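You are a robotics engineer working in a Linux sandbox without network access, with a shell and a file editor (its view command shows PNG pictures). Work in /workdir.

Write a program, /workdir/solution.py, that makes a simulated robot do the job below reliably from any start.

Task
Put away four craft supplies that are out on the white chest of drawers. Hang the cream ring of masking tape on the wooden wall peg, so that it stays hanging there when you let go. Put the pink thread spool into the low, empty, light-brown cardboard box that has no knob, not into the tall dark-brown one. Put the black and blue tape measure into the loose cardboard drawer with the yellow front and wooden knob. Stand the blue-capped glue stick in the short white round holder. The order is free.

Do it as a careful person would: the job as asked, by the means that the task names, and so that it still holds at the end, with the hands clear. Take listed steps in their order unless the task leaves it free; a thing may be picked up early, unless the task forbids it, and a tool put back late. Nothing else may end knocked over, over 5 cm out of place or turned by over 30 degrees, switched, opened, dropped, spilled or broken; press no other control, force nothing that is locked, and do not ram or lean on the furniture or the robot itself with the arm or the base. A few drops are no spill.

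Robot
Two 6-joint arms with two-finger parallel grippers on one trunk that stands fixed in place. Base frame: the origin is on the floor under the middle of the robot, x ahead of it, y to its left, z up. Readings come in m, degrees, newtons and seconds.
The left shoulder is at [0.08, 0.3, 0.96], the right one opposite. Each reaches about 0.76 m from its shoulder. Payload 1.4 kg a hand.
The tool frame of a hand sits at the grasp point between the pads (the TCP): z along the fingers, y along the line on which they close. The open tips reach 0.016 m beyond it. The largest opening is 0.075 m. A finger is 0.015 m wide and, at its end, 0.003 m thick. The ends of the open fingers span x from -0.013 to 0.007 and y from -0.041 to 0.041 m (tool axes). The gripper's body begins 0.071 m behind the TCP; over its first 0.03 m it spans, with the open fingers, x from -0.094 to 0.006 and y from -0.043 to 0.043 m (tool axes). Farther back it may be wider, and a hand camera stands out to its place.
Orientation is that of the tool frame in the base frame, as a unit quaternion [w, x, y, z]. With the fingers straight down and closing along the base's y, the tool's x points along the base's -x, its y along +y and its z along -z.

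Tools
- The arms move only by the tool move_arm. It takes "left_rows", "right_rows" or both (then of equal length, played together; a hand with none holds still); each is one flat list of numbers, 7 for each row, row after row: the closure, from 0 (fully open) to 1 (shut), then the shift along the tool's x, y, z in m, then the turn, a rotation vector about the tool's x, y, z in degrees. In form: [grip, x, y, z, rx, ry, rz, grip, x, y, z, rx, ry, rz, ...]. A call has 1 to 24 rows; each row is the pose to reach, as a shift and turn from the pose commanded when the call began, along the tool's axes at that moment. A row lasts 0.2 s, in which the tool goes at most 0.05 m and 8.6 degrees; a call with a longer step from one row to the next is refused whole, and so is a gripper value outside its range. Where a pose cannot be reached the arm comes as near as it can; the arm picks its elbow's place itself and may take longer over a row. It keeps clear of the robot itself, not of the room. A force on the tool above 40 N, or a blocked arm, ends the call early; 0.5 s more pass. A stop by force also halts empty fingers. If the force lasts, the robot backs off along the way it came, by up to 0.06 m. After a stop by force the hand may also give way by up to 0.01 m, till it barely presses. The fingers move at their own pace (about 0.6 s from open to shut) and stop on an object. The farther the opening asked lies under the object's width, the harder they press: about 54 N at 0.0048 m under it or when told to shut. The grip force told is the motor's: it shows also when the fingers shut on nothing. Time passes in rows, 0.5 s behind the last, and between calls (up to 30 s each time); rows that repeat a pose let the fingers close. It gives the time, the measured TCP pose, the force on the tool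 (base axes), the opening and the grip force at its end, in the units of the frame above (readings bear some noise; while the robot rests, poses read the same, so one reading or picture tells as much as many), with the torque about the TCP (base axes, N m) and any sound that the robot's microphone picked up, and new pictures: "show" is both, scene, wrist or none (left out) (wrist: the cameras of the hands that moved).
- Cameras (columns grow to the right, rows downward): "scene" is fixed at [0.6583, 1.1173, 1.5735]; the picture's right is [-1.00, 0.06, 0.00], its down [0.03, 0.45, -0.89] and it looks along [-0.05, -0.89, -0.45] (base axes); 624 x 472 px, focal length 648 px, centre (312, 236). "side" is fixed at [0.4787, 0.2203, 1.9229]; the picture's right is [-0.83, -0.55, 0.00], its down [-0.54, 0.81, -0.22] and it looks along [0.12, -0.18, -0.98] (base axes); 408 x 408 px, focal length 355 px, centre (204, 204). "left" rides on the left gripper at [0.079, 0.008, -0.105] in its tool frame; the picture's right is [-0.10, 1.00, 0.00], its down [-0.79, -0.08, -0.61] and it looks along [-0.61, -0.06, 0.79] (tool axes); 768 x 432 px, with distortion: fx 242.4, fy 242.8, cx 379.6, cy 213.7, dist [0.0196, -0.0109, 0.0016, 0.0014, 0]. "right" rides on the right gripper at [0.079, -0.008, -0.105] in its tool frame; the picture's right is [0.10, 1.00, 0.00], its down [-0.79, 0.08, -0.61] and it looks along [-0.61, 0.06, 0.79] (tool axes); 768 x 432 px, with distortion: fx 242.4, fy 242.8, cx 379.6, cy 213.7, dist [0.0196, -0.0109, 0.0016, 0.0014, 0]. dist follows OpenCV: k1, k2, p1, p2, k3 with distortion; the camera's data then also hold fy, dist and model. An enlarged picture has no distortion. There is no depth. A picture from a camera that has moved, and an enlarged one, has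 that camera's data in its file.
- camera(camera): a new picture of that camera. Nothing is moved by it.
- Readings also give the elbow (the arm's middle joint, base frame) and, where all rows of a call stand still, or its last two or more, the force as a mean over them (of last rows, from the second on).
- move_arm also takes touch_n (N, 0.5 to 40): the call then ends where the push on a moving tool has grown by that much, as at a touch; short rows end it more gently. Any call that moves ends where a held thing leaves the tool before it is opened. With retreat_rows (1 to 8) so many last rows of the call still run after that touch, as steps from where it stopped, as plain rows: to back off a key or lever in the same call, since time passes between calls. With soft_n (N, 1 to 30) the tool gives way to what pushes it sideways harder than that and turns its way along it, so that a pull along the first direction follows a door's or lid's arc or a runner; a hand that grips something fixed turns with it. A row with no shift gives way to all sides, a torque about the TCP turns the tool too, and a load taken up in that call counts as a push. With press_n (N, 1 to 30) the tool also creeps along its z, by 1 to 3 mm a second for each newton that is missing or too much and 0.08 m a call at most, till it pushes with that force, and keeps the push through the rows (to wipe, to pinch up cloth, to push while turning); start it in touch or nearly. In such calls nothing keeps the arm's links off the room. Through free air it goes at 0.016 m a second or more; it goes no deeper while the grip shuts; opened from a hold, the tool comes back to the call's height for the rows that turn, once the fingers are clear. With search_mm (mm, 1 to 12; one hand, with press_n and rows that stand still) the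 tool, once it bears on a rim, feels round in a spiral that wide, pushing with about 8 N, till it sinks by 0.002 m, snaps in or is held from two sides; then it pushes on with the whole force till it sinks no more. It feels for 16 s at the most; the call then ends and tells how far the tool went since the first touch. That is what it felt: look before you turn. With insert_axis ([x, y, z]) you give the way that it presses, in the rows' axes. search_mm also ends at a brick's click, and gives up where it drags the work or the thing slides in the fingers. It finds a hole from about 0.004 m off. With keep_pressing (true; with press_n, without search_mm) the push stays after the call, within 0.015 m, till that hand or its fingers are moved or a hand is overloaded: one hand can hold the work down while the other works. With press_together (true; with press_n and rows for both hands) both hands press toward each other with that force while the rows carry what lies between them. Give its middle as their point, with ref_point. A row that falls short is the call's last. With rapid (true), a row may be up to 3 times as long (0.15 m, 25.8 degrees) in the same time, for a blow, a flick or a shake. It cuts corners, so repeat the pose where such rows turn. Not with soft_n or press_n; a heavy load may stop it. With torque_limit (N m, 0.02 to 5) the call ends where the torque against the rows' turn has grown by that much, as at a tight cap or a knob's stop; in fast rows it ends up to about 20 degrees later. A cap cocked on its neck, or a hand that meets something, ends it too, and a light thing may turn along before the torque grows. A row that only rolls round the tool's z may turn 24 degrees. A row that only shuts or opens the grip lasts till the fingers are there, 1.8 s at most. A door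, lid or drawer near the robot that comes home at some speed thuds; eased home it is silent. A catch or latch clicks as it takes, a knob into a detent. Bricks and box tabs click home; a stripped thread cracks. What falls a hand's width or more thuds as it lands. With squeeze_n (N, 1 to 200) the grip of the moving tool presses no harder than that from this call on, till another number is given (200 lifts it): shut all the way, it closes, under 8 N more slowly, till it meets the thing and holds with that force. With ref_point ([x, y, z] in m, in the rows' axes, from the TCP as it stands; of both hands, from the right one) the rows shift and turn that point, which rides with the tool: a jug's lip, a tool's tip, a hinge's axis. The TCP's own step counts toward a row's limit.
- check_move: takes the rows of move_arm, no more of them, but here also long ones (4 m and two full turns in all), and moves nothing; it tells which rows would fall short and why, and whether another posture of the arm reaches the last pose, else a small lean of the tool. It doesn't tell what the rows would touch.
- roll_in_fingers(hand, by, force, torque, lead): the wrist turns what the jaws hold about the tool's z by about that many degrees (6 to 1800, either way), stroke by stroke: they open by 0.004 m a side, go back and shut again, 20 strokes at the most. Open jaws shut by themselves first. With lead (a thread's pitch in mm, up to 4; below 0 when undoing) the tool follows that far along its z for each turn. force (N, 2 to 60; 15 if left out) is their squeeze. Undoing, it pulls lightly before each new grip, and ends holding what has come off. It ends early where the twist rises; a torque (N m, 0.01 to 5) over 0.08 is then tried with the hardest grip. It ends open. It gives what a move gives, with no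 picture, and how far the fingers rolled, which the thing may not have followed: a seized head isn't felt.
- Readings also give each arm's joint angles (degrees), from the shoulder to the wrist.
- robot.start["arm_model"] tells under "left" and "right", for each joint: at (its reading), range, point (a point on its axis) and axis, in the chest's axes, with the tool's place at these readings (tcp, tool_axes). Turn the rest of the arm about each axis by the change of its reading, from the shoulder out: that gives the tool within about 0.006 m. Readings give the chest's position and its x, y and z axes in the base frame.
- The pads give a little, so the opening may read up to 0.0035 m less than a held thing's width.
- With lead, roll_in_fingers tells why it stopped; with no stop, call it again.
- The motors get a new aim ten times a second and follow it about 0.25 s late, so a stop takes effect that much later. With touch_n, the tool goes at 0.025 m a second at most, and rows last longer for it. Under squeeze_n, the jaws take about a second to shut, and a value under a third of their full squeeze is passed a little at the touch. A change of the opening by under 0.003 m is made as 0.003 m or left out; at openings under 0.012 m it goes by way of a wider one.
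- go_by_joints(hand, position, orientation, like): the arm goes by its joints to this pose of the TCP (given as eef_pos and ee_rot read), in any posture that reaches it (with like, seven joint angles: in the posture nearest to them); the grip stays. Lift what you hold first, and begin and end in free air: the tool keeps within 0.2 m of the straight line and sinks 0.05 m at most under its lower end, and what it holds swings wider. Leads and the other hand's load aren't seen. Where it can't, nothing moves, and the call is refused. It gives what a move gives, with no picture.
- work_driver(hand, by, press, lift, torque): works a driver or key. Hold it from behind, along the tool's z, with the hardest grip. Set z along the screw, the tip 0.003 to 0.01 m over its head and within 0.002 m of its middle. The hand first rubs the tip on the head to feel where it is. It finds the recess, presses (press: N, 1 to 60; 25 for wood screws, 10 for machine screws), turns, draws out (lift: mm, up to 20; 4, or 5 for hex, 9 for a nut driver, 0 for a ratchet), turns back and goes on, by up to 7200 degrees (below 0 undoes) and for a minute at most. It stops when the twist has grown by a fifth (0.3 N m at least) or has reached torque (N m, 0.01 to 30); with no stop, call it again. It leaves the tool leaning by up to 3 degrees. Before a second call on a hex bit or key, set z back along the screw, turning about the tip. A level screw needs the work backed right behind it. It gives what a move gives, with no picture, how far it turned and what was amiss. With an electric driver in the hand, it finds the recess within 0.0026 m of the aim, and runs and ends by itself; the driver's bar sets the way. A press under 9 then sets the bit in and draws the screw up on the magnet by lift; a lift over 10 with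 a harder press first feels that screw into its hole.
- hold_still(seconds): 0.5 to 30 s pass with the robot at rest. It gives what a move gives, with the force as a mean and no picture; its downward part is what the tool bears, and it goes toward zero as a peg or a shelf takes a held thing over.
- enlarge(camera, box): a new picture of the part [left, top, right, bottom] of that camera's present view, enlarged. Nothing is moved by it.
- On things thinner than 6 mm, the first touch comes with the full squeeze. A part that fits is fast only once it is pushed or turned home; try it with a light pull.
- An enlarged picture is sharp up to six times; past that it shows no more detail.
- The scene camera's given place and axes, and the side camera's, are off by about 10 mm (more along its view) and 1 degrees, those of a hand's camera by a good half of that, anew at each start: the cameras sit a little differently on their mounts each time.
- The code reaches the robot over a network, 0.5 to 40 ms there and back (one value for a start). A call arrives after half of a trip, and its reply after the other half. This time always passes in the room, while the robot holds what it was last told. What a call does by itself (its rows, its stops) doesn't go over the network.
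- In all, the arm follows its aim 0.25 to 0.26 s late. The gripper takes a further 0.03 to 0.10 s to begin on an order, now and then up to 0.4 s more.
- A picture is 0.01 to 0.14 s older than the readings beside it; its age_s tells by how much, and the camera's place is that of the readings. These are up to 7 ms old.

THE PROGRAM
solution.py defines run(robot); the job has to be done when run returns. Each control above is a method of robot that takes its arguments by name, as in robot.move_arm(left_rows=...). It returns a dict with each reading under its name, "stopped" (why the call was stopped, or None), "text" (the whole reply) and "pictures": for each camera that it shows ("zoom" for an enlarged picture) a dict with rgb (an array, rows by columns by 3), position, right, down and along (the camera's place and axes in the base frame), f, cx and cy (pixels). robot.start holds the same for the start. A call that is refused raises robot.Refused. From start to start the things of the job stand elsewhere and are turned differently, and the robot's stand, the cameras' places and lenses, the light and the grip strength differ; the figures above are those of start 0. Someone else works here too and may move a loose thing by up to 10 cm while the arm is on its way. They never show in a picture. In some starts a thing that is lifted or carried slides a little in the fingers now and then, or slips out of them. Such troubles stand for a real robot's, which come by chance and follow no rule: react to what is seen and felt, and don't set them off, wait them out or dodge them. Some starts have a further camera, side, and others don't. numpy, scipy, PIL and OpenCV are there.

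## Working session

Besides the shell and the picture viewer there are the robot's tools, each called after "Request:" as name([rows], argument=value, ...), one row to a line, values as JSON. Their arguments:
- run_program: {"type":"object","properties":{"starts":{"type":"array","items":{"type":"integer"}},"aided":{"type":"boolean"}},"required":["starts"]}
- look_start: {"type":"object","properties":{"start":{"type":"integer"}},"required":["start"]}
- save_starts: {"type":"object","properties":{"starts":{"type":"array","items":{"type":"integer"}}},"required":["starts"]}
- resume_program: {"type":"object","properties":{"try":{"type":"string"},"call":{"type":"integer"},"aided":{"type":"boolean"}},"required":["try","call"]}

Start 0 reads:
t: 0.0
left_eef_pos: [0.3976, 0.3001, 0.8853]
left_ee_rot: [0.001, 0.001, 1.0, -0.004]
left_wrist_force: [0.1, 0.4, 0.0]
left_wrist_torque: [-0.04, -0.04, -0.01]
left_grip_width: 0.075
left_grasp_force: 0.0
left_joint angles: [-0.2, 26.7, 0.0, 93.2, 60.0, 89.6, -0.3]
left_elbow: [0.199, 0.3, 1.1959]
right_eef_pos: [0.3974, -0.3004, 0.8844]
right_ee_rot: [0.001, 0.0, 1.0, 0.004]
right_wrist_force: [0.9, -0.8, -0.3]
right_wrist_torque: [0.01, -0.02, 0.01]
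right_grip_width: 0.075
right_grasp_force: 0.0
right_joint angles: [-0.2, 26.8, 0.0, 93.3, 59.8, 89.6, -0.3]
right_elbow: [0.1991, -0.3009, 1.196]
chest position: [-0.0002, 0.0001, 0.96]
chest axes: [[1.0, 0.0, 0.0], [0.0, 1.0, 0.0], [0.0, 0.0, 1.0]]
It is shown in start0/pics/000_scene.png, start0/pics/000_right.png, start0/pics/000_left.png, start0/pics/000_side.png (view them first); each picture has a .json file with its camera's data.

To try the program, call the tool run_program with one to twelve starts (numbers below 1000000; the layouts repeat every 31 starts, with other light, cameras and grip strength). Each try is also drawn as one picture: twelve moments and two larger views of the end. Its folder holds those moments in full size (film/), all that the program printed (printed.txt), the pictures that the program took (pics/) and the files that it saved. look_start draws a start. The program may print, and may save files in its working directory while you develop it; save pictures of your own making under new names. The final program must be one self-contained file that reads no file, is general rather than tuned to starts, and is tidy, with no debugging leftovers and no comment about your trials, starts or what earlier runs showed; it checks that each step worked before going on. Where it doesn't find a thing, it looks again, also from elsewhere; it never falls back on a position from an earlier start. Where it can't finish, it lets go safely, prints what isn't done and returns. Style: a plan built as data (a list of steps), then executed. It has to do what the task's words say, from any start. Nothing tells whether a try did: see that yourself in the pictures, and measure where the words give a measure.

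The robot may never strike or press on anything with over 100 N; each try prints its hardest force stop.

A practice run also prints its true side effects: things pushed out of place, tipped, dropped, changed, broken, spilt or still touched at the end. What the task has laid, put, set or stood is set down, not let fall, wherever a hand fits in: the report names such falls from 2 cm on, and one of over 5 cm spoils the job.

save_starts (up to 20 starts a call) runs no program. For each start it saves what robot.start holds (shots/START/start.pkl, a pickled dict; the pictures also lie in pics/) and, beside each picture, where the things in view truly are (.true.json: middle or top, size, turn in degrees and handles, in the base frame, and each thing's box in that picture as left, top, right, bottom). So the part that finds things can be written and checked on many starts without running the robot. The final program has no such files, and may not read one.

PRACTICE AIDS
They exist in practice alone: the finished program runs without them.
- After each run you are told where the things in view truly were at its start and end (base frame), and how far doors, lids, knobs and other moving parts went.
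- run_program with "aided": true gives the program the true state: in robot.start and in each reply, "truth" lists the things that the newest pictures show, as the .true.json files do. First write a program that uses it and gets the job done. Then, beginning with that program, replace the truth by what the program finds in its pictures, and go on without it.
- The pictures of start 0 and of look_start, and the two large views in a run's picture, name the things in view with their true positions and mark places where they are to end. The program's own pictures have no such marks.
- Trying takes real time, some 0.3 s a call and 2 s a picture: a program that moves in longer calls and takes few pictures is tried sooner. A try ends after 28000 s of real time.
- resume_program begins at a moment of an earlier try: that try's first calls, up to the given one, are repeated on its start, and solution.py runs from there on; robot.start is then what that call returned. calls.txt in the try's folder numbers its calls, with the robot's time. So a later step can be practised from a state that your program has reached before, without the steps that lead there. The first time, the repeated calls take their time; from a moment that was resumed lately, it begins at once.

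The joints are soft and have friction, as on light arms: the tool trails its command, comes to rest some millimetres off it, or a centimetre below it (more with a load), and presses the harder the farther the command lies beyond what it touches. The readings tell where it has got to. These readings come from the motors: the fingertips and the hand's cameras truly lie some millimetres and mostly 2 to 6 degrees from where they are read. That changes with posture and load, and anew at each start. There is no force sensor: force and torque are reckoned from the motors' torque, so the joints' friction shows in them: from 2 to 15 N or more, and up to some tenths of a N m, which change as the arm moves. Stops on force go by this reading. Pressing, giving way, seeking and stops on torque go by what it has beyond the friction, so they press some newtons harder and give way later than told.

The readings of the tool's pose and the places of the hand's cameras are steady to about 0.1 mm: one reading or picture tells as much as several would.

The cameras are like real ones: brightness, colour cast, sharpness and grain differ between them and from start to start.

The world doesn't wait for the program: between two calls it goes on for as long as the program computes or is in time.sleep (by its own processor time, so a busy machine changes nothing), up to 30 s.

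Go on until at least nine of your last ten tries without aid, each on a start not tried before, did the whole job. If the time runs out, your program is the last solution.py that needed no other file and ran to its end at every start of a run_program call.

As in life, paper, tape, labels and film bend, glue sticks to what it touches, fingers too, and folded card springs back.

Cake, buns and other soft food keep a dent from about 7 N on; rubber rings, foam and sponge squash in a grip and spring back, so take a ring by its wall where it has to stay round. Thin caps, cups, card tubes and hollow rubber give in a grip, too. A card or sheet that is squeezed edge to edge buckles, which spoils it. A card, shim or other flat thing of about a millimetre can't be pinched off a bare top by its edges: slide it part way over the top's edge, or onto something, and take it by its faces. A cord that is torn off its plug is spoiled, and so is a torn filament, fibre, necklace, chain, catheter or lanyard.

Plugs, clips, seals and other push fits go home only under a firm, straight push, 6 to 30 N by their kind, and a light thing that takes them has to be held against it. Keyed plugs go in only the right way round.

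```bash
cd /workdir; ls -laR . | head -50; for f in start0/pics/*.json; do echo $f; cat $f; echo; done; nproc; free -g; python3 -V; pip list 2>/dev/null
```

```text
.:
total 16
drwxr-xr-x  4 agent agent 4096 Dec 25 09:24 .
drwxr-xr-x 22 root  root  4096 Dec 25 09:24 ..
drwxr-xr-x  2 agent agent 4096 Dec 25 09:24 pics
drwxr-xr-x  3 agent agent 4096 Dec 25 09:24 start0

./pics:
total 8
drwxr-xr-x 2 agent agent 4096 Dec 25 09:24 .
drwxr-xr-x 4 agent agent 4096 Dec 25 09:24 ..

./start0:
total 12
drwxr-xr-x 3 agent agent 4096 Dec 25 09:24 .
drwxr-xr-x 4 agent agent 4096 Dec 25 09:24 ..
drwxr-xr-x 2 agent agent 4096 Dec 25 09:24 pics

./start0/pics:
total 1520
drwxr-xr-x 2 agent agent   4096 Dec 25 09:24 .
drwxr-xr-x 3 agent agent   4096 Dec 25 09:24 ..
-rw-r--r-- 1 agent agent    278 Jan  1  1970 000_left.json
-rw-r--r-- 1 agent agent 422665 Jan  1  1970 000_left.png
-rw-r--r-- 1 agent agent    276 Jan  1  1970 000_right.json
-rw-r--r-- 1 agent agent 370968 Jan  1  1970 000_right.png
-rw-r--r-- 1 agent agent    197 Jan  1  1970 000_scene.json
-rw-r--r-- 1 agent agent 441338 Jan  1  1970 000_scene.png
-rw-r--r-- 1 agent agent    198 Jan  1  1970 000_side.json
-rw-r--r-- 1 agent agent 289480 Jan  1  1970 000_side.png
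start0/pics/000_left.json
{"position": [0.3176, 0.3093, 0.9904], "right": [0.1001, 0.9949, -0.0075], "down": [0.7853, -0.0744, 0.6145], "along": [0.6108, -0.0674, -0.7889], "f": 242.4, "cx": 379.6, "cy": 213.7, "fy": 242.8, "dist": [0.0196, -0.0109, 0.0016, 0.0014, 0], "model": "radial", "age_s": 0.103}
start0/pics/000_right.json
{"position": [0.3178, -0.3092, 0.9885], "right": [-0.0977, 0.9951, 0.007], "down": [0.7859, 0.0728, 0.6141], "along": [0.6106, 0.0655, -0.7892], "f": 242.4, "cx": 379.6, "cy": 213.7, "fy": 242.8, "dist": [0.0196, -0.0109, 0.0016, 0.0014, 0], "model": "radial", "age_s": 0.104}
start0/pics/000_scene.json
{"position": [0.6583, 1.1173, 1.5735], "right": [-0.9982, 0.0607, 0.0], "down": [0.0276, 0.4534, -0.8909], "along": [-0.054, -0.8893, -0.4542], "f": 648.4, "cx": 312.0, "cy": 236.0, "age_s": 0.117}
start0/pics/000_side.json
{"position": [0.4787, 0.2203, 1.9229], "right": [-0.8341, -0.5516, 0.0], "down": [-0.5383, 0.814, -0.2183], "along": [0.1204, -0.1821, -0.9759], "f": 355.1, "cx": 204.0, "cy": 204.0, "age_s": 0.107}
2
               total        used        free      shared  buff/cache   available
Mem:               3           0           3           0           0           3
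Swap:              0           0           0
Python 3.13.15
```

View /workdir/start0/pics/000_scene.png

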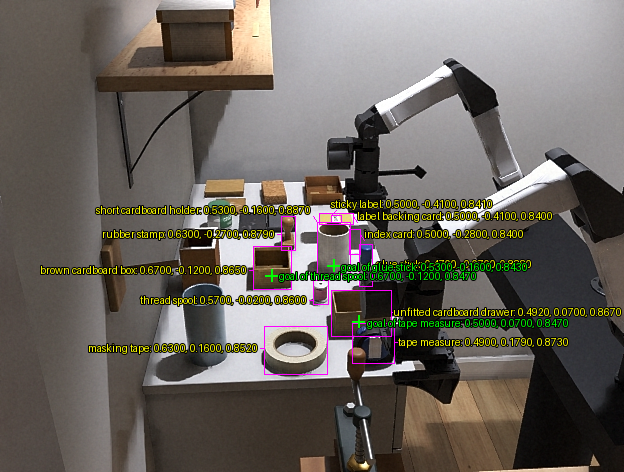

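View /workdir/start0/pics/000_right.png

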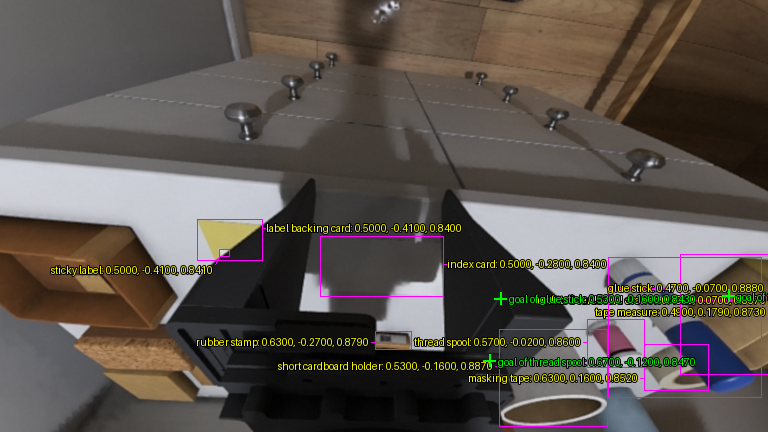

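View /workdir/start0/pics/000_left.png

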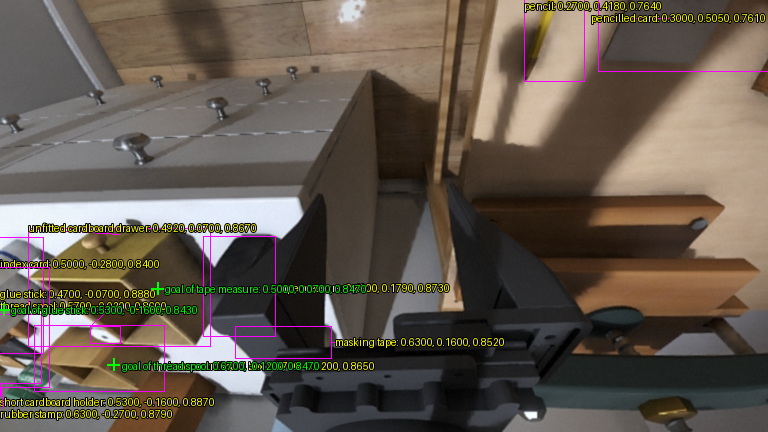

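View /workdir/start0/pics/000_side.png

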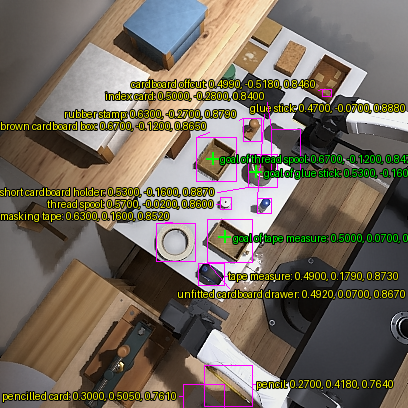

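Request:
save_starts(starts=[0,1,2,3,4,5,6,7,8,9,10,11,12,13,14,15,16,17,18,19])

```text
shots/0: start.pkl, pics/000_scene.true.json, pics/000_right.true.json, pics/000_left.true.json, pics/000_side.true.json
shots/1: start.pkl, pics/000_scene.true.json, pics/000_right.true.json, pics/000_left.true.json, pics/000_side.true.json
shots/2: start.pkl, pics/000_scene.true.json, pics/000_right.true.json, pics/000_left.true.json, pics/000_side.true.json
shots/3: start.pkl, pics/000_scene.true.json, pics/000_right.true.json, pics/000_left.true.json, pics/000_side.true.json
shots/4: start.pkl, pics/000_scene.true.json, pics/000_right.true.json, pics/000_left.true.json, pics/000_side.true.json
shots/5: start.pkl, pics/000_scene.true.json, pics/000_right.true.json, pics/000_left.true.json, pics/000_side.true.json
shots/6: start.pkl, pics/000_scene.true.json, pics/000_right.true.json, pics/000_left.true.json, pics/000_side.true.json
shots/7: start.pkl, pics/000_scene.true.json, pics/000_right.true.json, pics/000_left.true.json, pics/000_side.true.json
shots/8: start.pkl, pics/000_scene.true.json, pics/000_right.true.json, pics/000_left.true.json, pics/000_side.true.json
shots/9: start.pkl, pics/000_scene.true.json, pics/000_right.true.json, pics/000_left.true.json, pics/000_side.true.json
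shots/10: start.pkl, pics/000_scene.true.json, pics/000_right.true.json, pics/000_left.true.json, pics/000_side.true.json
shots/11: start.pkl, pics/000_scene.true.json, pics/000_right.true.json, pics/000_left.true.json, pics/000_side.true.json
shots/12: start.pkl, pics/000_scene.true.json, pics/000_right.true.json, pics/000_left.true.json, pics/000_side.true.json
shots/13: start.pkl, pics/000_scene.true.json, pics/000_right.true.json, pics/000_left.true.json, pics/000_side.true.json
shots/14: start.pkl, pics/000_scene.true.json, pics/000_right.true.json, pics/000_left.true.json, pics/000_side.true.json
shots/15: start.pkl, pics/000_scene.true.json, pics/000_right.true.json, pics/000_left.true.json, pics/000_side.true.json
shots/16: start.pkl, pics/000_scene.true.json, pics/000_right.true.json, pics/000_left.true.json, pics/000_side.true.json
shots/17: start.pkl, pics/000_scene.true.json, pics/000_right.true.json, pics/000_left.true.json, pics/000_side.true.json
shots/18: start.pkl, pics/000_scene.true.json, pics/000_right.true.json, pics/000_left.true.json, pics/000_side.true.json
shots/19: start.pkl, pics/000_scene.true.json, pics/000_right.true.json, pics/000_left.true.json, pics/000_side.true.json
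```

```bash
cd /workdir; ls -R shots/0 shots/1; cat shots/0/pics/000_scene.true.json; echo; cat shots/0/pics/000_side.true.json; python3 -c "
import pickle
d=pickle.load(open('shots/0/start.pkl','rb'))
for k,v in d.items():
    if k=='pictures':
        for c,p in v.items(): print(c,{a:(b if a!='rgb' else b.shape) for a,b in p.items()})
    else: print(k,':',v)
"; python3 -c "
import numpy,scipy,cv2,PIL;print(numpy.__version__,scipy.__version__,cv2.__version__,PIL.__version__)"; python3 -c "import matplotlib" ; python3 -c "import sklearn"; python3 -c "import torch"; which gcc g++ cc
```

```text
shots/0:
pics
start.pkl

shots/0/pics:
000_left.json
000_left.png
000_left.true.json
000_right.json
000_right.png
000_right.true.json
000_scene.json
000_scene.png
000_scene.true.json
000_side.json
000_side.png
000_side.true.json

shots/1:
pics
start.pkl

shots/1/pics:
000_left.json
000_left.png
000_left.true.json
000_right.json
000_right.png
000_right.true.json
000_scene.json
000_scene.png
000_scene.true.json
000_side.json
000_side.png
000_side.true.json
{"time_s": 0.0, "things": [{"name": "masking tape", "centre": [0.63, 0.16, 0.852], "size": [0.112, 0.112, 0.025], "yaw": -90.0, "tilt": 0, "foot_top_z": [0.84, 0.865], "box": [264, 326, 327, 374]}, {"name": "wall peg", "top": [0.842, 0.305, 1.121], "size": [0.012, 0.08], "yaw": -90.0}, {"name": "thread spool", "centre": [0.57, -0.02, 0.86], "size": [0.03, 0.03, 0.04], "yaw": -90.0, "tilt": 0, "foot_top_z": [0.84, 0.88], "box": [313, 280, 328, 304]}, {"name": "brown cardboard box", "centre": [0.67, -0.12, 0.865], "size": [0.1, 0.08, 0.05], "yaw": -90.0, "tilt": 0, "foot_top_z": [0.84, 0.89], "box": [253, 246, 291, 289]}, {"name": "tape measure", "centre": [0.49, 0.179, 0.873], "size": [0.072, 0.032, 0.067], "yaw": 0.0, "tilt": 1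, "foot_top_z": [0.84, 0.907], "box": [352, 323, 394, 363]}, {"name": "unfitted cardboard drawer", "centre": [0.492, 0.07, 0.867], "size": [0.08, 0.121, 0.055], "yaw": -90.0, "tilt": 0, "foot_top_z": [0.84, 0.895], "box": [331, 290, 391, 336]}, {"name": "glue stick", "centre": [0.47, -0.07, 0.888], "size": [0.025, 0.024, 0.097], "yaw": -90.0, "tilt": 0, "foot_top_z": [0.84, 0.937], "box": [359, 244, 372, 286]}, {"name": "short cardboard holder", "top": [0.53, -0.16, 0.843], "size": [0.06, 0.06], "yaw": -90.0}, {"name": "index card", "centre": [0.5, -0.28, 0.84], "size": [0.127, 0.076, 0.0], "yaw": -88.0, "tilt": 0, "foot_top_z": [0.84, 0.84], "box": [349, 229, 360, 254]}, {"name": "sticky label", "centre": [0.5, -0.41, 0.841], "size": [0.045, 0.022, 0.0], "yaw": -90.0, "tilt": 0, "foot_top_z": [0.84, 0.841], "box": [331, 215, 341, 222]}, {"name": "label backing card", "centre": [0.5, -0.41, 0.84], "size": [0.06, 0.085, 0.0], "yaw": -90.0, "tilt": 0, "foot_top_z": [0.84, 0.84], "box": [319, 213, 353, 224]}, {"name": "short cardboard holder", "centre": [0.53, -0.16, 0.887], "size": [0.072, 0.072, 0.095], "yaw": -90.0, "tilt": 0, "foot_top_z": [0.84, 0.935], "box": [317, 222, 350, 274]}, {"name": "pencil", "centre": [0.27, 0.418, 0.764], "size": [0.172, 0.008, 0.008], "yaw": -4.0, "tilt": 0, "foot_top_z": [0.76, 0.768]}, {"name": "rubber stamp", "centre": [0.63, -0.27, 0.879], "size": [0.062, 0.032, 0.078], "yaw": -90.0, "tilt": 0, "foot_top_z": [0.84, 0.918], "handles": [[0.63, -0.27, 0.901]], "box": [281, 216, 295, 250]}, {"name": "cardboard offcut", "centre": [0.499, -0.518, 0.846], "size": [0.031, 0.032, 0.004], "yaw": -88.0, "tilt": 0, "foot_top_z": [0.844, 0.848]}, {"name": "pencilled card", "centre": [0.3, 0.505, 0.761], "size": [0.1, 0.07, 0.002], "yaw": -4.0, "tilt":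 0, "foot_top_z": [0.76, 0.762]}]}
{"time_s": 0.0, "things": [{"name": "masking tape", "centre": [0.63, 0.16, 0.852], "size": [0.112, 0.112, 0.025], "yaw": -90.0, "tilt": 0, "foot_top_z": [0.84, 0.865], "box": [156, 223, 195, 261]}, {"name": "wall peg", "top": [0.842, 0.305, 1.121], "size": [0.012, 0.08], "yaw": -90.0}, {"name": "thread spool", "centre": [0.57, -0.02, 0.86], "size": [0.03, 0.03, 0.04], "yaw": -90.0, "tilt": 0, "foot_top_z": [0.84, 0.88], "box": [220, 197, 231, 209]}, {"name": "brown cardboard box", "centre": [0.67, -0.12, 0.865], "size": [0.1, 0.08, 0.05], "yaw": -90.0, "tilt": 0, "foot_top_z": [0.84, 0.89], "box": [196, 137, 236, 181]}, {"name": "tape measure", "centre": [0.49, 0.179, 0.873], "size": [0.072, 0.032, 0.067], "yaw": 0.0, "tilt": 1, "foot_top_z": [0.84, 0.907], "box": [198, 263, 224, 285]}, {"name": "unfitted cardboard drawer", "centre": [0.492, 0.07, 0.867], "size": [0.08, 0.121, 0.055], "yaw": -90.0, "tilt": 0, "foot_top_z": [0.84, 0.895], "box": [207, 219, 252, 262]}, {"name": "glue stick", "centre": [0.47, -0.07, 0.888], "size": [0.025, 0.024, 0.097], "yaw": -90.0, "tilt": 0, "foot_top_z": [0.84, 0.937], "box": [257, 198, 271, 213]}, {"name": "short cardboard holder", "top": [0.53, -0.16, 0.843], "size": [0.06, 0.06], "yaw": -90.0}, {"name": "index card", "centre": [0.5, -0.28, 0.84], "size": [0.127, 0.076, 0.0], "yaw": -88.0, "tilt": 0, "foot_top_z": [0.84, 0.84], "box": [271, 129, 300, 173]}, {"name": "sticky label", "centre": [0.5, -0.41, 0.841], "size": [0.045, 0.022, 0.0], "yaw": -90.0, "tilt": 0, "foot_top_z": [0.84, 0.841]}, {"name": "label backing card", "centre": [0.5, -0.41, 0.84], "size": [0.06, 0.085, 0.0], "yaw": -90.0, "tilt": 0, "foot_top_z": [0.84, 0.84]}, {"name": "short cardboard holder", "centre": [0.53, -0.16, 0.887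], "size": [0.072, 0.072, 0.095], "yaw": -90.0, "tilt": 0, "foot_top_z": [0.84, 0.935], "box": [248, 154, 277, 187]}, {"name": "pencil", "centre": [0.27, 0.418, 0.764], "size": [0.172, 0.008, 0.008], "yaw": -4.0, "tilt": 0, "foot_top_z": [0.76, 0.768], "box": [204, 365, 252, 406]}, {"name": "rubber stamp", "centre": [0.63, -0.27, 0.879], "size": [0.062, 0.032, 0.078], "yaw": -90.0, "tilt": 0, "foot_top_z": [0.84, 0.918], "handles": [[0.63, -0.27, 0.901]], "box": [243, 118, 261, 141]}, {"name": "cardboard offcut", "centre": [0.499, -0.518, 0.846], "size": [0.031, 0.032, 0.004], "yaw": -88.0, "tilt": 0, "foot_top_z": [0.844, 0.848], "box": [322, 89, 331, 96]}, {"name": "pencilled card", "centre": [0.3, 0.505, 0.761], "size": [0.1, 0.07, 0.002], "yaw": -4.0, "tilt": 0, "foot_top_z": [0.76, 0.762], "box": [183, 384, 224, 408]}]}stopped : None
text : t: 0.0
left_eef_pos: [0.3976, 0.3001, 0.8853]
left_ee_rot: [0.001, 0.001, 1.0, -0.004]
left_wrist_force: [0.1, 0.4, 0.0]
left_wrist_torque: [-0.04, -0.04, -0.01]
left_grip_width: 0.075
left_grasp_force: 0.0
left_joint angles: [-0.2, 26.7, 0.0, 93.2, 60.0, 89.6, -0.3]
left_elbow: [0.199, 0.3, 1.1959]
right_eef_pos: [0.3974, -0.3004, 0.8844]
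right_ee_rot: [0.001, 0.0, 1.0, 0.004]
right_wrist_force: [0.9, -0.8, -0.3]
right_wrist_torque: [0.01, -0.02, 0.01]
right_grip_width: 0.075
right_grasp_force: 0.0
right_joint angles: [-0.2, 26.8, 0.0, 93.3, 59.8, 89.6, -0.3]
right_elbow: [0.1991, -0.3009, 1.196]
chest position: [-0.0002, 0.0001, 0.96]
chest axes: [[1.0, 0.0, 0.0], [0.0, 1.0, 0.0], [0.0, 0.0, 1.0]]
t : 0.0
left_eef_pos : [0.3976, 0.3001, 0.8853]
left_ee_rot : [0.001, 0.001, 1.0, -0.004]
left_wrist_force : [0.1, 0.4, 0.0]
left_wrist_torque : [-0.04, -0.04, -0.01]
left_grip_width : 0.075
left_grasp_force : 0.0
left_joint angles : [-0.2, 26.7, 0.0, 93.2, 60.0, 89.6, -0.3]
left_elbow : [0.199, 0.3, 1.1959]
right_eef_pos : [0.3974, -0.3004, 0.8844]
right_ee_rot : [0.001, 0.0, 1.0, 0.004]
right_wrist_force : [0.9, -0.8, -0.3]
right_wrist_torque : [0.01, -0.02, 0.01]
right_grip_width : 0.075
right_grasp_force : 0.0
right_joint angles : [-0.2, 26.8, 0.0, 93.3, 59.8, 89.6, -0.3]
right_elbow : [0.1991, -0.3009, 1.196]
chest position : [-0.0002, 0.0001, 0.96]
chest axes : [[1.0, 0.0, 0.0], [0.0, 1.0, 0.0], [0.0, 0.0, 1.0]]
scene {'position': array([0.6583, 1.1173, 1.5735]), 'right': array([-0.9982,  0.0607,  0.    ]), 'down': array([ 0.0276,  0.4534, -0.8909]), 'along': array([-0.054 , -0.8893, -0.4542]), 'f': 648.4, 'cx': 312.0, 'cy': 236.0, 'age_s': 0.117, 'rgb': (472, 624, 3)}
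right {'position': array([ 0.3178, -0.3092,  0.9885]), 'right': array([-0.0977,  0.9951,  0.007 ]), 'down': array([0.7859, 0.0728, 0.6141]), 'along': array([ 0.6106,  0.0655, -0.7892]), 'f': 242.4, 'cx': 379.6, 'cy': 213.7, 'fy': 242.8, 'dist': array([ 0.0196, -0.0109,  0.0016,  0.0014,  0.    ]), 'model': 'radial', 'age_s': 0.104, 'rgb': (432, 768, 3)}
left {'position': array([0.3176, 0.3093, 0.9904]), 'right': array([ 0.1001,  0.9949, -0.0075]), 'down': array([ 0.7853, -0.0744,  0.6145]), 'along': array([ 0.6108, -0.0674, -0.7889]), 'f': 242.4, 'cx': 379.6, 'cy': 213.7, 'fy': 242.8, 'dist': array([ 0.0196, -0.0109,  0.0016,  0.0014,  0.    ]), 'model': 'radial', 'age_s': 0.103, 'rgb': (432, 768, 3)}
side {'position': array([0.4787, 0.2203, 1.9229]), 'right': array([-0.8341, -0.5516,  0.    ]), 'down': array([-0.5383,  0.814 , -0.2183]), 'along': array([ 0.1204, -0.1821, -0.9759]), 'f': 355.1, 'cx': 204.0, 'cy': 204.0, 'age_s': 0.107, 'rgb': (408, 408, 3)}
arm_model : {'left': {'at': [-0.21, 26.72, 0.0, 93.18, 59.98, 89.56, -0.32], 'range': [[-148.0, 173.0], [-88.0, 118.0], [0.0, 0.0], [2.0, 175.0], [-88.0, 88.0], [2.0, 178.0], [-118.0, 118.0]], 'point': [[0.06, 0.3, -0.0409], [0.08, 0.3, 0.0], [0.08, 0.3, 0.0], [0.1987, 0.3005, 0.2358], [0.441, 0.3014, 0.1657], [0.4806, 0.3015, 0.0918], [0.4412, 0.3011, 0.0564]], 'axis': [[0.0, 0.0, -1.0], [-0.0037, 1.0, 0.0], [0.0, 0.0, 0.0], [-0.0037, 1.0, 0.0], [-0.0037, 1.0, 0.0], [1.0, 0.0037, 0.002], [-0.002, 0.0077, 1.0]], 'slides': [False, False, False, False, False, False, False], 'tcp': [0.3975, 0.3002, -0.0747], 'tool_axes': [[-1.0, 0.002, -0.002], [0.002, 1.0, -0.0076], [0.002, -0.0077, -1.0]]}, 'right': {'at': [-0.23, 26.76, 0.0, 93.32, 59.85, 89.57, -0.27], 'range': [[-148.0, 173.0], [-88.0, 118.0], [0.0, 0.0], [2.0, 175.0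], [-88.0, 88.0], [2.0, 178.0], [-118.0, 118.0]], 'point': [[0.06, -0.3, -0.0409], [0.08, -0.3001, 0.0], [0.08, -0.3001, 0.0], [0.1988, -0.3005, 0.2357], [0.4409, -0.3015, 0.1649], [0.4805, -0.3017, 0.0909], [0.4411, -0.3013, 0.0556]], 'axis': [[0.0, 0.0, 1.0], [0.0041, 1.0, 0.0], [0.0, 0.0, 0.0], [0.0041, 1.0, 0.0], [0.0041, 1.0, 0.0], [-1.0, 0.0041, -0.0014], [0.0014, 0.0075, -1.0]], 'slides': [False, False, False, False, False, False, False], 'tcp': [0.3973, -0.3003, -0.0755], 'tool_axes': [[-1.0, -0.0006, -0.0014], [-0.0006, 1.0, 0.0075], [0.0014, 0.0075, -1.0]]}}
2.3.5 1.16.1 4.12.0 12.3.0Traceback (most recent call last):
  File "<string>", line 1, in <module>
    import matplotlib
ModuleNotFoundError: No module named 'matplotlib'
Traceback (most recent call last):
  File "<string>", line 1, in <module>
    import sklearn
ModuleNotFoundError: No module named 'sklearn'
Traceback (most recent call last):
  File "<string>", line 1, in <module>
    import torch
ModuleNotFoundError: No module named 'torch'
which: no gcc in (/usr/local/sbin:/usr/local/bin:/usr/sbin:/usr/bin:/sbin:/bin)
which: no g++ in (/usr/local/sbin:/usr/local/bin:/usr/sbin:/usr/bin:/sbin:/bin)
which: no cc in (/usr/local/sbin:/usr/local/bin:/usr/sbin:/usr/bin:/sbin:/bin)
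```

```bash
cd /workdir; mkdir -p dev view; cat > dev/summ.py <<'E'
import pickle,json,sys,glob,os
import numpy as np
for s in sorted(int(x) for x in os.listdir('shots')):
    d=pickle.load(open(f'shots/{s}/start.pkl','rb'))
    th={}
    for f in glob.glob(f'shots/{s}/pics/*.true.json'):
        for t in json.load(open(f))['things']:
            th[t['name']+('_top' if 'top' in t else '')]=t
    print('==',s,list(d['pictures']),d['left_eef_pos'],d['right_eef_pos'],d['chest position'], 'scene',d['pictures']['scene']['position'],d['pictures']['scene']['f'],d['pictures']['scene']['rgb'].shape, 'side', d['pictures']['side']['position'] if 'side' in d['pictures'] else None)
    for n in ['masking tape','wall peg_top','thread spool','brown cardboard box','tape measure','unfitted cardboard drawer','glue stick','short cardboard holder','rubber stamp']:
        t=th.get(n)
        if t: print('   ',n.ljust(26),t.get('centre',t.get('top')),t['size'],t['yaw'],t.get('tilt'),t.get('foot_top_z'))
        else: print('   ',n,'MISSING')
E
python3 dev/summ.py
```

```text
== 0 ['scene', 'right', 'left', 'side'] [0.3976, 0.3001, 0.8853] [0.3974, -0.3004, 0.8844] [-0.0002, 0.0001, 0.96] scene [0.6583 1.1173 1.5735] 648.4 (472, 624, 3) side [0.4787 0.2203 1.9229]
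    masking tape               [0.63, 0.16, 0.852] [0.112, 0.112, 0.025] -90.0 0 [0.84, 0.865]
    wall peg_top               [0.842, 0.305, 1.121] [0.012, 0.08] -90.0 None None
    thread spool               [0.57, -0.02, 0.86] [0.03, 0.03, 0.04] -90.0 0 [0.84, 0.88]
    brown cardboard box        [0.67, -0.12, 0.865] [0.1, 0.08, 0.05] -90.0 0 [0.84, 0.89]
    tape measure               [0.49, 0.179, 0.873] [0.072, 0.032, 0.067] 0.0 1 [0.84, 0.907]
    unfitted cardboard drawer  [0.492, 0.07, 0.867] [0.08, 0.121, 0.055] -90.0 0 [0.84, 0.895]
    glue stick                 [0.47, -0.07, 0.888] [0.025, 0.024, 0.097] -90.0 0 [0.84, 0.937]
    short cardboard holder     [0.53, -0.16, 0.887] [0.072, 0.072, 0.095] -90.0 0 [0.84, 0.935]
    rubber stamp               [0.63, -0.27, 0.879] [0.062, 0.032, 0.078] -90.0 0 [0.84, 0.918]
== 1 ['scene', 'right', 'left', 'side'] [0.3061, 0.3004, 0.8852] [0.3974, -0.2994, 0.8845] [0.0, -0.0, 0.96] scene [0.271 1.584 1.592] 648.4 (472, 624, 3) side [0.1721 0.2494 1.9061]
    masking tape               [0.53, 0.21, 0.852] [0.112, 0.112, 0.025] -90.0 0 [0.84, 0.865]
    wall peg_top               [0.742, 0.355, 1.121] [0.012, 0.08] -90.0 None None
    thread spool               [0.582, -0.058, 0.86] [0.03, 0.03, 0.04] 112.0 0 [0.84, 0.88]
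    brown cardboard box        [0.621, -0.155, 0.865] [0.1, 0.08, 0.05] -104.0 0 [0.84, 0.89]
    tape measure               [0.407, 0.227, 0.873] [0.072, 0.032, 0.067] -145.0 1 [0.84, 0.907]
    unfitted cardboard drawer  [0.38, 0.108, 0.867] [0.08, 0.121, 0.055] 101.0 0 [0.84, 0.895]
    glue stick                 [0.446, 0.026, 0.888] [0.025, 0.024, 0.097] 78.0 0 [0.84, 0.937]
    short cardboard holder     [0.43, -0.11, 0.887] [0.072, 0.072, 0.095] -90.0 0 [0.84, 0.935]
    rubber stamp               [0.53, -0.22, 0.879] [0.062, 0.032, 0.078] -90.0 0 [0.84, 0.918]
== 2 ['scene', 'right', 'left', 'side'] [0.3976, 0.3015, 0.8852] [0.3071, -0.301, 0.8845] [0.0001, -0.0001, 0.9601] scene [0.6738 0.7953 1.3582] 611.8 (472, 624, 3) side [0.4772 0.1539 1.9267]
    masking tape               [0.58, 0.11, 0.852] [0.112, 0.112, 0.025] -90.0 0 [0.84, 0.865]
    wall peg_top               [0.792, 0.255, 1.121] [0.012, 0.08] -90.0 None None
    thread spool               [0.52, -0.07, 0.86] [0.03, 0.03, 0.04] -90.0 0 [0.84, 0.88]
    brown cardboard box        [0.62, -0.17, 0.865] [0.1, 0.08, 0.05] -90.0 0 [0.84, 0.89]
    tape measure               [0.44, 0.129, 0.873] [0.072, 0.032, 0.067] 0.0 1 [0.84, 0.907]
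    unfitted cardboard drawer  [0.442, 0.02, 0.867] [0.08, 0.121, 0.055] -90.0 0 [0.84, 0.895]
    glue stick                 [0.42, -0.12, 0.888] [0.025, 0.024, 0.097] -90.0 0 [0.84, 0.937]
    short cardboard holder     [0.48, -0.21, 0.887] [0.072, 0.072, 0.095] -90.0 0 [0.84, 0.935]
    rubber stamp MISSING
== 3 ['scene', 'right', 'left', 'side'] [0.3961, 0.3034, 0.8852] [0.3041, -0.2985, 0.8844] [-0.0, -0.0001, 0.96] scene [-0.13    1.0032  1.2694] 648.4 (472, 624, 3) side [0.318  0.2569 1.8777]
    masking tape               [0.58, 0.11, 0.852] [0.112, 0.112, 0.025] -90.0 0 [0.84, 0.865]
    wall peg_top               [0.792, 0.255, 1.121] [0.012, 0.08] -90.0 None None
    thread spool               [0.663, -0.061, 0.86] [0.03, 0.03, 0.04] -121.0 0 [0.84, 0.88]
    brown cardboard box        [0.571, -0.054, 0.865] [0.1, 0.08, 0.05] 94.0 0 [0.84, 0.89]
    tape measure               [0.453, 0.127, 0.873] [0.072, 0.032, 0.067] -59.0 1 [0.84, 0.907]
    unfitted cardboard drawer  [0.431, 0.02, 0.867] [0.08, 0.121, 0.055] -99.0 0 [0.84, 0.895]
    glue stick                 [0.399, -0.212, 0.888] [0.025, 0.024, 0.097] -74.0 0 [0.84, 0.937]
    short cardboard holder     [0.48, -0.21, 0.887] [0.072, 0.072, 0.095] -90.0 0 [0.84, 0.935]
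    rubber stamp MISSING
== 4 ['scene', 'right', 'left', 'side'] [0.3976, 0.3008, 0.8852] [0.3062, -0.3001, 0.8843] [0.0001, -0.0001, 0.96] scene [0.2673 0.0295 2.2647] 648.4 (472, 624, 3) side [0.3998 0.543  1.7365]
    masking tape               [0.58, 0.11, 0.852] [0.112, 0.112, 0.025] -90.0 0 [0.84, 0.865]
    wall peg_top               [0.792, 0.255, 1.121] [0.012, 0.08] -90.0 None None
    thread spool               [0.52, -0.07, 0.86] [0.03, 0.03, 0.04] -90.0 0 [0.84, 0.88]
    brown cardboard box        [0.62, -0.17, 0.865] [0.1, 0.08, 0.05] -90.0 0 [0.84, 0.89]
    tape measure               [0.44, 0.129, 0.873] [0.072, 0.032, 0.067] 0.0 1 [0.84, 0.907]
    unfitted cardboard drawer  [0.442, 0.02, 0.867] [0.08, 0.121, 0.055] -90.0 0 [0.84, 0.895]
    glue stick                 [0.42, -0.12, 0.888] [0.025, 0.024, 0.097] -90.0 0 [0.84, 0.937]
    short cardboard holder     [0.48, -0.21, 0.887] [0.072, 0.072, 0.095] -90.0 0 [0.84, 0.935]
    rubber stamp MISSING
== 5 ['scene', 'right', 'left', 'side'] [0.3977, 0.3014, 0.8852] [0.3068, -0.2977, 0.8844] [-0.0002, 0.0, 0.96] scene [-0.1059  1.4032  1.5536] 648.4 (472, 624, 3) side [0.2726 0.0315 2.2647]
    masking tape               [0.58, 0.11, 0.852] [0.112, 0.112, 0.025] -90.0 0 [0.84, 0.865]
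    wall peg_top               [0.792, 0.255, 1.121] [0.012, 0.08] -90.0 None None
    thread spool               [0.52, -0.07, 0.86] [0.03, 0.03, 0.04] -90.0 0 [0.84, 0.88]
    brown cardboard box        [0.62, -0.17, 0.865] [0.1, 0.08, 0.05] -90.0 0 [0.84, 0.89]
    tape measure               [0.44, 0.129, 0.873] [0.072, 0.032, 0.067] 0.0 1 [0.84, 0.907]
    unfitted cardboard drawer  [0.442, 0.02, 0.867] [0.08, 0.121, 0.055] -90.0 0 [0.84, 0.895]
    glue stick                 [0.42, -0.12, 0.888] [0.025, 0.024, 0.097] -90.0 0 [0.84, 0.937]
    short cardboard holder     [0.48, -0.21, 0.887] [0.072, 0.072, 0.095] -90.0 0 [0.84, 0.935]
    rubber stamp MISSING
== 6 ['scene', 'right', 'left', 'side'] [0.3969, 0.3022, 0.8852] [0.3071, -0.2992, 0.8845] [0.0002, -0.0001, 0.9599] scene [-0.0938  1.0069  1.3418] 648.4 (472, 624, 3) side [0.446  0.2715 1.8936]
    masking tape               [0.58, 0.11, 0.852] [0.112, 0.112, 0.025] -90.0 0 [0.84, 0.865]
    wall peg_top               [0.792, 0.255, 1.121] [0.012, 0.08] -90.0 None None
    thread spool               [0.52, -0.07, 0.86] [0.03, 0.03, 0.04] -90.0 0 [0.84, 0.88]
    brown cardboard box        [0.62, -0.17, 0.865] [0.1, 0.08, 0.05] -90.0 0 [0.84, 0.89]
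    tape measure               [0.44, 0.129, 0.873] [0.072, 0.032, 0.067] 0.0 1 [0.84, 0.907]
    unfitted cardboard drawer  [0.442, 0.02, 0.867] [0.08, 0.121, 0.055] -90.0 0 [0.84, 0.895]
    glue stick                 [0.42, -0.12, 0.888] [0.025, 0.024, 0.097] -90.0 0 [0.84, 0.937]
    short cardboard holder     [0.48, -0.21, 0.887] [0.072, 0.072, 0.095] -90.0 0 [0.84, 0.935]
    rubber stamp MISSING
== 7 ['scene', 'right', 'left', 'side'] [0.3945, 0.2999, 0.8908] [0.3068, -0.3004, 0.8845] [-0.0, 0.0001, 0.96] scene [-0.5821  1.7675  1.3871] 648.4 (472, 624, 3) side [0.4655 0.11   1.9311]
    masking tape               [0.58, 0.11, 0.852] [0.112, 0.112, 0.025] -90.0 0 [0.84, 0.865]
    wall peg_top               [0.792, 0.255, 1.121] [0.012, 0.08] -90.0 None None
    thread spool               [0.52, -0.07, 0.86] [0.03, 0.03, 0.04] -90.0 0 [0.84, 0.88]
    brown cardboard box        [0.62, -0.17, 0.865] [0.1, 0.08, 0.05] -90.0 0 [0.84, 0.89]
    tape measure               [0.44, 0.129, 0.873] [0.072, 0.032, 0.067] 0.0 1 [0.84, 0.907]
    unfitted cardboard drawer  [0.442, 0.02, 0.867] [0.08, 0.121, 0.055] -90.0 0 [0.84, 0.895]
    glue stick                 [0.42, -0.12, 0.888] [0.025, 0.024, 0.097] -90.0 0 [0.84, 0.937]
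    short cardboard holder     [0.48, -0.21, 0.887] [0.072, 0.072, 0.095] -90.0 0 [0.84, 0.935]
    rubber stamp MISSING
== 8 ['scene', 'right', 'left', 'side'] [0.3969, 0.299, 0.8854] [0.3976, -0.3001, 0.8843] [0.0001, 0.0001, 0.9599] scene [0.0533 0.7508 1.2455] 538.1 (472, 624, 3) side [0.3634 0.2165 1.9216]
    masking tape               [0.53, 0.16, 0.852] [0.112, 0.112, 0.025] -90.0 0 [0.84, 0.865]
    wall peg_top               [0.742, 0.305, 1.121] [0.012, 0.08] -90.0 None None
    thread spool               [0.47, -0.02, 0.86] [0.03, 0.03, 0.04] -90.0 0 [0.84, 0.88]
    brown cardboard box        [0.57, -0.12, 0.865] [0.1, 0.08, 0.05] -90.0 0 [0.84, 0.89]
    tape measure               [0.39, 0.179, 0.873] [0.072, 0.032, 0.067] 0.0 1 [0.84, 0.907]
    unfitted cardboard drawer  [0.392, 0.07, 0.867] [0.08, 0.121, 0.055] -90.0 0 [0.84, 0.895]
    glue stick                 [0.37, -0.07, 0.888] [0.025, 0.024, 0.097] -90.0 0 [0.84, 0.937]
    short cardboard holder     [0.43, -0.16, 0.887] [0.072, 0.072, 0.095] -90.0 0 [0.84, 0.935]
    rubber stamp               [0.53, -0.27, 0.879] [0.062, 0.032, 0.078] -90.0 0 [0.84, 0.918]
== 9 ['scene', 'right', 'left', 'side'] [0.3996, 0.3008, 0.8849] [0.3045, -0.2993, 0.8838] [-0.0002, -0.0001, 0.96] scene [-0.4008  1.7591  1.7908] 648.4 (472, 624, 3) side [ 0.2293 -0.0182  2.2562]
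    masking tape               [0.58, 0.11, 0.852] [0.112, 0.112, 0.025] -90.0 0 [0.84, 0.865]
    wall peg_top               [0.792, 0.255, 1.121] [0.012, 0.08] -90.0 None None
    thread spool               [0.52, -0.07, 0.86] [0.03, 0.03, 0.04] -90.0 0 [0.84, 0.88]
    brown cardboard box        [0.62, -0.17, 0.865] [0.1, 0.08, 0.05] -90.0 0 [0.84, 0.89]
    tape measure               [0.44, 0.129, 0.873] [0.072, 0.032, 0.067] 0.0 1 [0.84, 0.907]
    unfitted cardboard drawer  [0.442, 0.02, 0.867] [0.08, 0.121, 0.055] -90.0 0 [0.84, 0.895]
    glue stick                 [0.42, -0.12, 0.888] [0.025, 0.024, 0.097] -90.0 0 [0.84, 0.937]
    short cardboard holder     [0.48, -0.21, 0.887] [0.072, 0.072, 0.095] -90.0 0 [0.84, 0.935]
    rubber stamp MISSING
== 10 ['scene', 'right', 'left', 'side'] [0.3975, 0.301, 0.886] [0.3083, -0.2978, 0.8846] [0.0, 0.0001, 0.9599] scene [0.2537 0.1766 1.8729] 558.6 (472, 624, 3) side [ 0.298  -0.3247  2.2231]
    masking tape               [0.58, 0.11, 0.852] [0.112, 0.112, 0.025] -90.0 0 [0.84, 0.865]
    wall peg_top               [0.792, 0.255, 1.121] [0.012, 0.08] -90.0 None None
    thread spool               [0.52, -0.07, 0.86] [0.03, 0.03, 0.04] -90.0 0 [0.84, 0.88]
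    brown cardboard box        [0.62, -0.17, 0.865] [0.1, 0.08, 0.05] -90.0 0 [0.84, 0.89]
    tape measure               [0.44, 0.129, 0.873] [0.072, 0.032, 0.067] 0.0 1 [0.84, 0.907]
    unfitted cardboard drawer  [0.442, 0.02, 0.867] [0.08, 0.121, 0.055] -90.0 0 [0.84, 0.895]
    glue stick                 [0.42, -0.12, 0.888] [0.025, 0.024, 0.097] -90.0 0 [0.84, 0.937]
    short cardboard holder     [0.48, -0.21, 0.887] [0.072, 0.072, 0.095] -90.0 0 [0.84, 0.935]
    rubber stamp MISSING
== 11 ['scene', 'right', 'left', 'side'] [0.3973, 0.3011, 0.8859] [0.3068, -0.299, 0.8845] [-0.0001, -0.0, 0.9601] scene [0.11   1.0855 1.414 ] 648.4 (472, 624, 3) side [0.2401 0.0419 1.8931]
    masking tape               [0.58, 0.11, 0.852] [0.112, 0.112, 0.025] -90.0 0 [0.84, 0.865]
    wall peg_top               [0.792, 0.255, 1.121] [0.012, 0.08] -90.0 None None
    thread spool               [0.52, -0.07, 0.86] [0.03, 0.03, 0.04] -90.0 0 [0.84, 0.88]
    brown cardboard box        [0.62, -0.17, 0.865] [0.1, 0.08, 0.05] -90.0 0 [0.84, 0.89]
    tape measure               [0.44, 0.129, 0.873] [0.072, 0.032, 0.067] 0.0 1 [0.84, 0.907]
    unfitted cardboard drawer  [0.442, 0.02, 0.867] [0.08, 0.121, 0.055] -90.0 0 [0.84, 0.895]
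    glue stick                 [0.42, -0.12, 0.888] [0.025, 0.024, 0.097] -90.0 0 [0.84, 0.937]
    short cardboard holder     [0.48, -0.21, 0.887] [0.072, 0.072, 0.095] -90.0 0 [0.84, 0.935]
    rubber stamp MISSING
== 12 ['scene', 'right', 'left', 'side'] [0.3974, 0.3029, 0.8849] [0.3053, -0.2986, 0.8842] [-0.0, -0.0001, 0.96] scene [-0.3001  1.8077  1.7975] 648.4 (472, 624, 3) side [0.3478 0.2235 1.8951]
    masking tape               [0.58, 0.11, 0.852] [0.112, 0.112, 0.025] -90.0 0 [0.84, 0.865]
    wall peg_top               [0.792, 0.255, 1.121] [0.012, 0.08] -90.0 None None
    thread spool               [0.52, -0.07, 0.86] [0.03, 0.03, 0.04] -90.0 0 [0.84, 0.88]
    brown cardboard box        [0.62, -0.17, 0.865] [0.1, 0.08, 0.05] -90.0 0 [0.84, 0.89]
    tape measure               [0.44, 0.129, 0.873] [0.072, 0.032, 0.067] 0.0 1 [0.84, 0.907]
    unfitted cardboard drawer  [0.442, 0.02, 0.867] [0.08, 0.121, 0.055] -90.0 0 [0.84, 0.895]
    glue stick                 [0.42, -0.12, 0.888] [0.025, 0.024, 0.097] -90.0 0 [0.84, 0.937]
    short cardboard holder     [0.48, -0.21, 0.887] [0.072, 0.072, 0.095] -90.0 0 [0.84, 0.935]
    rubber stamp MISSING
== 13 ['scene', 'right', 'left', 'side'] [0.3948, 0.2992, 0.8887] [0.3063, -0.3022, 0.8847] [0.0001, 0.0001, 0.9599] scene [0.6386 1.1032 1.5494] 648.4 (472, 624, 3) side [0.4619 0.327  1.8733]
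    masking tape               [0.58, 0.11, 0.852] [0.112, 0.112, 0.025] -90.0 0 [0.84, 0.865]
    wall peg_top               [0.792, 0.255, 1.121] [0.012, 0.08] -90.0 None None
    thread spool               [0.52, -0.07, 0.86] [0.03, 0.03, 0.04] -90.0 0 [0.84, 0.88]
    brown cardboard box        [0.62, -0.17, 0.865] [0.1, 0.08, 0.05] -90.0 0 [0.84, 0.89]
    tape measure               [0.44, 0.129, 0.873] [0.072, 0.032, 0.067] 0.0 1 [0.84, 0.907]
    unfitted cardboard drawer  [0.442, 0.02, 0.867] [0.08, 0.121, 0.055] -90.0 0 [0.84, 0.895]
    glue stick                 [0.42, -0.12, 0.888] [0.025, 0.024, 0.097] -90.0 0 [0.84, 0.937]
    short cardboard holder     [0.48, -0.21, 0.887] [0.072, 0.072, 0.095] -90.0 0 [0.84, 0.935]
    rubber stamp MISSING
== 14 ['scene', 'right', 'left', 'side'] [0.3975, 0.3009, 0.8853] [0.3065, -0.3006, 0.8844] [0.0001, -0.0001, 0.9598] scene [0.6742 0.7714 1.4197] 614.4 (472, 624, 3) side [0.507  0.0628 1.9392]
    masking tape               [0.58, 0.11, 0.852] [0.112, 0.112, 0.025] -90.0 0 [0.84, 0.865]
    wall peg_top               [0.792, 0.255, 1.121] [0.012, 0.08] -90.0 None None
    thread spool               [0.52, -0.07, 0.86] [0.03, 0.03, 0.04] -90.0 0 [0.84, 0.88]
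    brown cardboard box        [0.62, -0.17, 0.865] [0.1, 0.08, 0.05] -90.0 0 [0.84, 0.89]
    tape measure               [0.44, 0.129, 0.873] [0.072, 0.032, 0.067] 0.0 1 [0.84, 0.907]
    unfitted cardboard drawer  [0.442, 0.02, 0.867] [0.08, 0.121, 0.055] -90.0 0 [0.84, 0.895]
    glue stick                 [0.42, -0.12, 0.888] [0.025, 0.024, 0.097] -90.0 0 [0.84, 0.937]
    short cardboard holder     [0.48, -0.21, 0.887] [0.072, 0.072, 0.095] -90.0 0 [0.84, 0.935]
    rubber stamp MISSING
== 15 ['scene', 'right', 'left', 'side'] [0.3969, 0.2974, 0.884] [0.3028, -0.2989, 0.8842] [0.0002, 0.0001, 0.96] scene [0.0608 0.6878 1.3046] 511.8 (472, 624, 3) side [0.434  0.0907 1.9317]
    masking tape               [0.58, 0.11, 0.852] [0.112, 0.112, 0.025] -90.0 0 [0.84, 0.865]
    wall peg_top               [0.792, 0.255, 1.121] [0.012, 0.08] -90.0 None None
    thread spool               [0.52, -0.07, 0.86] [0.03, 0.03, 0.04] -90.0 0 [0.84, 0.88]
    brown cardboard box        [0.62, -0.17, 0.865] [0.1, 0.08, 0.05] -90.0 0 [0.84, 0.89]
    tape measure               [0.44, 0.129, 0.873] [0.072, 0.032, 0.067] 0.0 1 [0.84, 0.907]
    unfitted cardboard drawer  [0.442, 0.02, 0.867] [0.08, 0.121, 0.055] -90.0 0 [0.84, 0.895]
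    glue stick                 [0.42, -0.12, 0.888] [0.025, 0.024, 0.097] -90.0 0 [0.84, 0.937]
    short cardboard holder     [0.48, -0.21, 0.887] [0.072, 0.072, 0.095] -90.0 0 [0.84, 0.935]
    rubber stamp MISSING
== 16 ['scene', 'right', 'left', 'side'] [0.3977, 0.2974, 0.885] [0.3058, -0.3003, 0.8844] [-0.0001, 0.0001, 0.9599] scene [0.0038 0.664  1.2364] 522.5 (472, 624, 3) side [0.4285 0.0646 2.2852]
    masking tape               [0.58, 0.11, 0.852] [0.112, 0.112, 0.025] -90.0 0 [0.84, 0.865]
    wall peg_top               [0.792, 0.255, 1.121] [0.012, 0.08] -90.0 None None
    thread spool               [0.52, -0.07, 0.86] [0.03, 0.03, 0.04] -90.0 0 [0.84, 0.88]
    brown cardboard box        [0.62, -0.17, 0.865] [0.1, 0.08, 0.05] -90.0 0 [0.84, 0.89]
    tape measure               [0.44, 0.129, 0.873] [0.072, 0.032, 0.067] 0.0 1 [0.84, 0.907]
    unfitted cardboard drawer  [0.442, 0.02, 0.867] [0.08, 0.121, 0.055] -90.0 0 [0.84, 0.895]
    glue stick                 [0.42, -0.12, 0.888] [0.025, 0.024, 0.097] -90.0 0 [0.84, 0.937]
    short cardboard holder     [0.48, -0.21, 0.887] [0.072, 0.072, 0.095] -90.0 0 [0.84, 0.935]
    rubber stamp MISSING
== 17 ['scene', 'right', 'left', 'side'] [0.3977, 0.3014, 0.8857] [0.303, -0.3005, 0.8844] [-0.0002, 0.0001, 0.9598] scene [0.548  0.0714 1.9386] 413.9 (472, 624, 3) side [ 0.1658 -0.4348  1.7345]
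    masking tape               [0.58, 0.11, 0.852] [0.112, 0.112, 0.025] -90.0 0 [0.84, 0.865]
    wall peg_top               [0.792, 0.255, 1.121] [0.012, 0.08] -90.0 None None
    thread spool               [0.52, -0.07, 0.86] [0.03, 0.03, 0.04] -90.0 0 [0.84, 0.88]
    brown cardboard box        [0.62, -0.17, 0.865] [0.1, 0.08, 0.05] -90.0 0 [0.84, 0.89]
    tape measure               [0.44, 0.129, 0.873] [0.072, 0.032, 0.067] 0.0 1 [0.84, 0.907]
    unfitted cardboard drawer  [0.442, 0.02, 0.867] [0.08, 0.121, 0.055] -90.0 0 [0.84, 0.895]
    glue stick                 [0.42, -0.12, 0.888] [0.025, 0.024, 0.097] -90.0 0 [0.84, 0.937]
    short cardboard holder     [0.48, -0.21, 0.887] [0.072, 0.072, 0.095] -90.0 0 [0.84, 0.935]
    rubber stamp MISSING
== 18 ['scene', 'right', 'left', 'side'] [0.3983, 0.298, 0.8851] [0.3089, -0.3006, 0.8847] [0.0, -0.0, 0.9599] scene [0.3344 0.053  1.917 ] 512.4 (472, 624, 3) side [-0.8263  1.2273  2.1377]
    masking tape               [0.58, 0.11, 0.852] [0.112, 0.112, 0.025] -90.0 0 [0.84, 0.865]
    wall peg_top               [0.792, 0.255, 1.121] [0.012, 0.08] -90.0 None None
    thread spool               [0.52, -0.07, 0.86] [0.03, 0.03, 0.04] -90.0 0 [0.84, 0.88]
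    brown cardboard box        [0.62, -0.17, 0.865] [0.1, 0.08, 0.05] -90.0 0 [0.84, 0.89]
    tape measure               [0.44, 0.129, 0.873] [0.072, 0.032, 0.067] 0.0 1 [0.84, 0.907]
    unfitted cardboard drawer  [0.442, 0.02, 0.867] [0.08, 0.121, 0.055] -90.0 0 [0.84, 0.895]
    glue stick                 [0.42, -0.12, 0.888] [0.025, 0.024, 0.097] -90.0 0 [0.84, 0.937]
    short cardboard holder     [0.48, -0.21, 0.887] [0.072, 0.072, 0.095] -90.0 0 [0.84, 0.935]
    rubber stamp MISSING
== 19 ['scene', 'right', 'left', 'side'] [0.3941, 0.2994, 0.89] [0.308, -0.2979, 0.885] [-0.0001, -0.0001, 0.9599] scene [-0.9548  1.4547  1.4528] 648.4 (472, 624, 3) side [0.4884 0.3421 1.8658]
    masking tape               [0.58, 0.11, 0.852] [0.112, 0.112, 0.025] -90.0 0 [0.84, 0.865]
    wall peg_top               [0.792, 0.255, 1.121] [0.012, 0.08] -90.0 None None
    thread spool               [0.52, -0.07, 0.86] [0.03, 0.03, 0.04] -90.0 0 [0.84, 0.88]
    brown cardboard box        [0.62, -0.17, 0.865] [0.1, 0.08, 0.05] -90.0 0 [0.84, 0.89]
    tape measure               [0.44, 0.129, 0.873] [0.072, 0.032, 0.067] 0.0 1 [0.84, 0.907]
    unfitted cardboard drawer  [0.442, 0.02, 0.867] [0.08, 0.121, 0.055] -90.0 0 [0.84, 0.895]
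    glue stick                 [0.42, -0.12, 0.888] [0.025, 0.024, 0.097] -90.0 0 [0.84, 0.937]
    short cardboard holder     [0.48, -0.21, 0.887] [0.072, 0.072, 0.095] -90.0 0 [0.84, 0.935]
    rubber stamp MISSING
```

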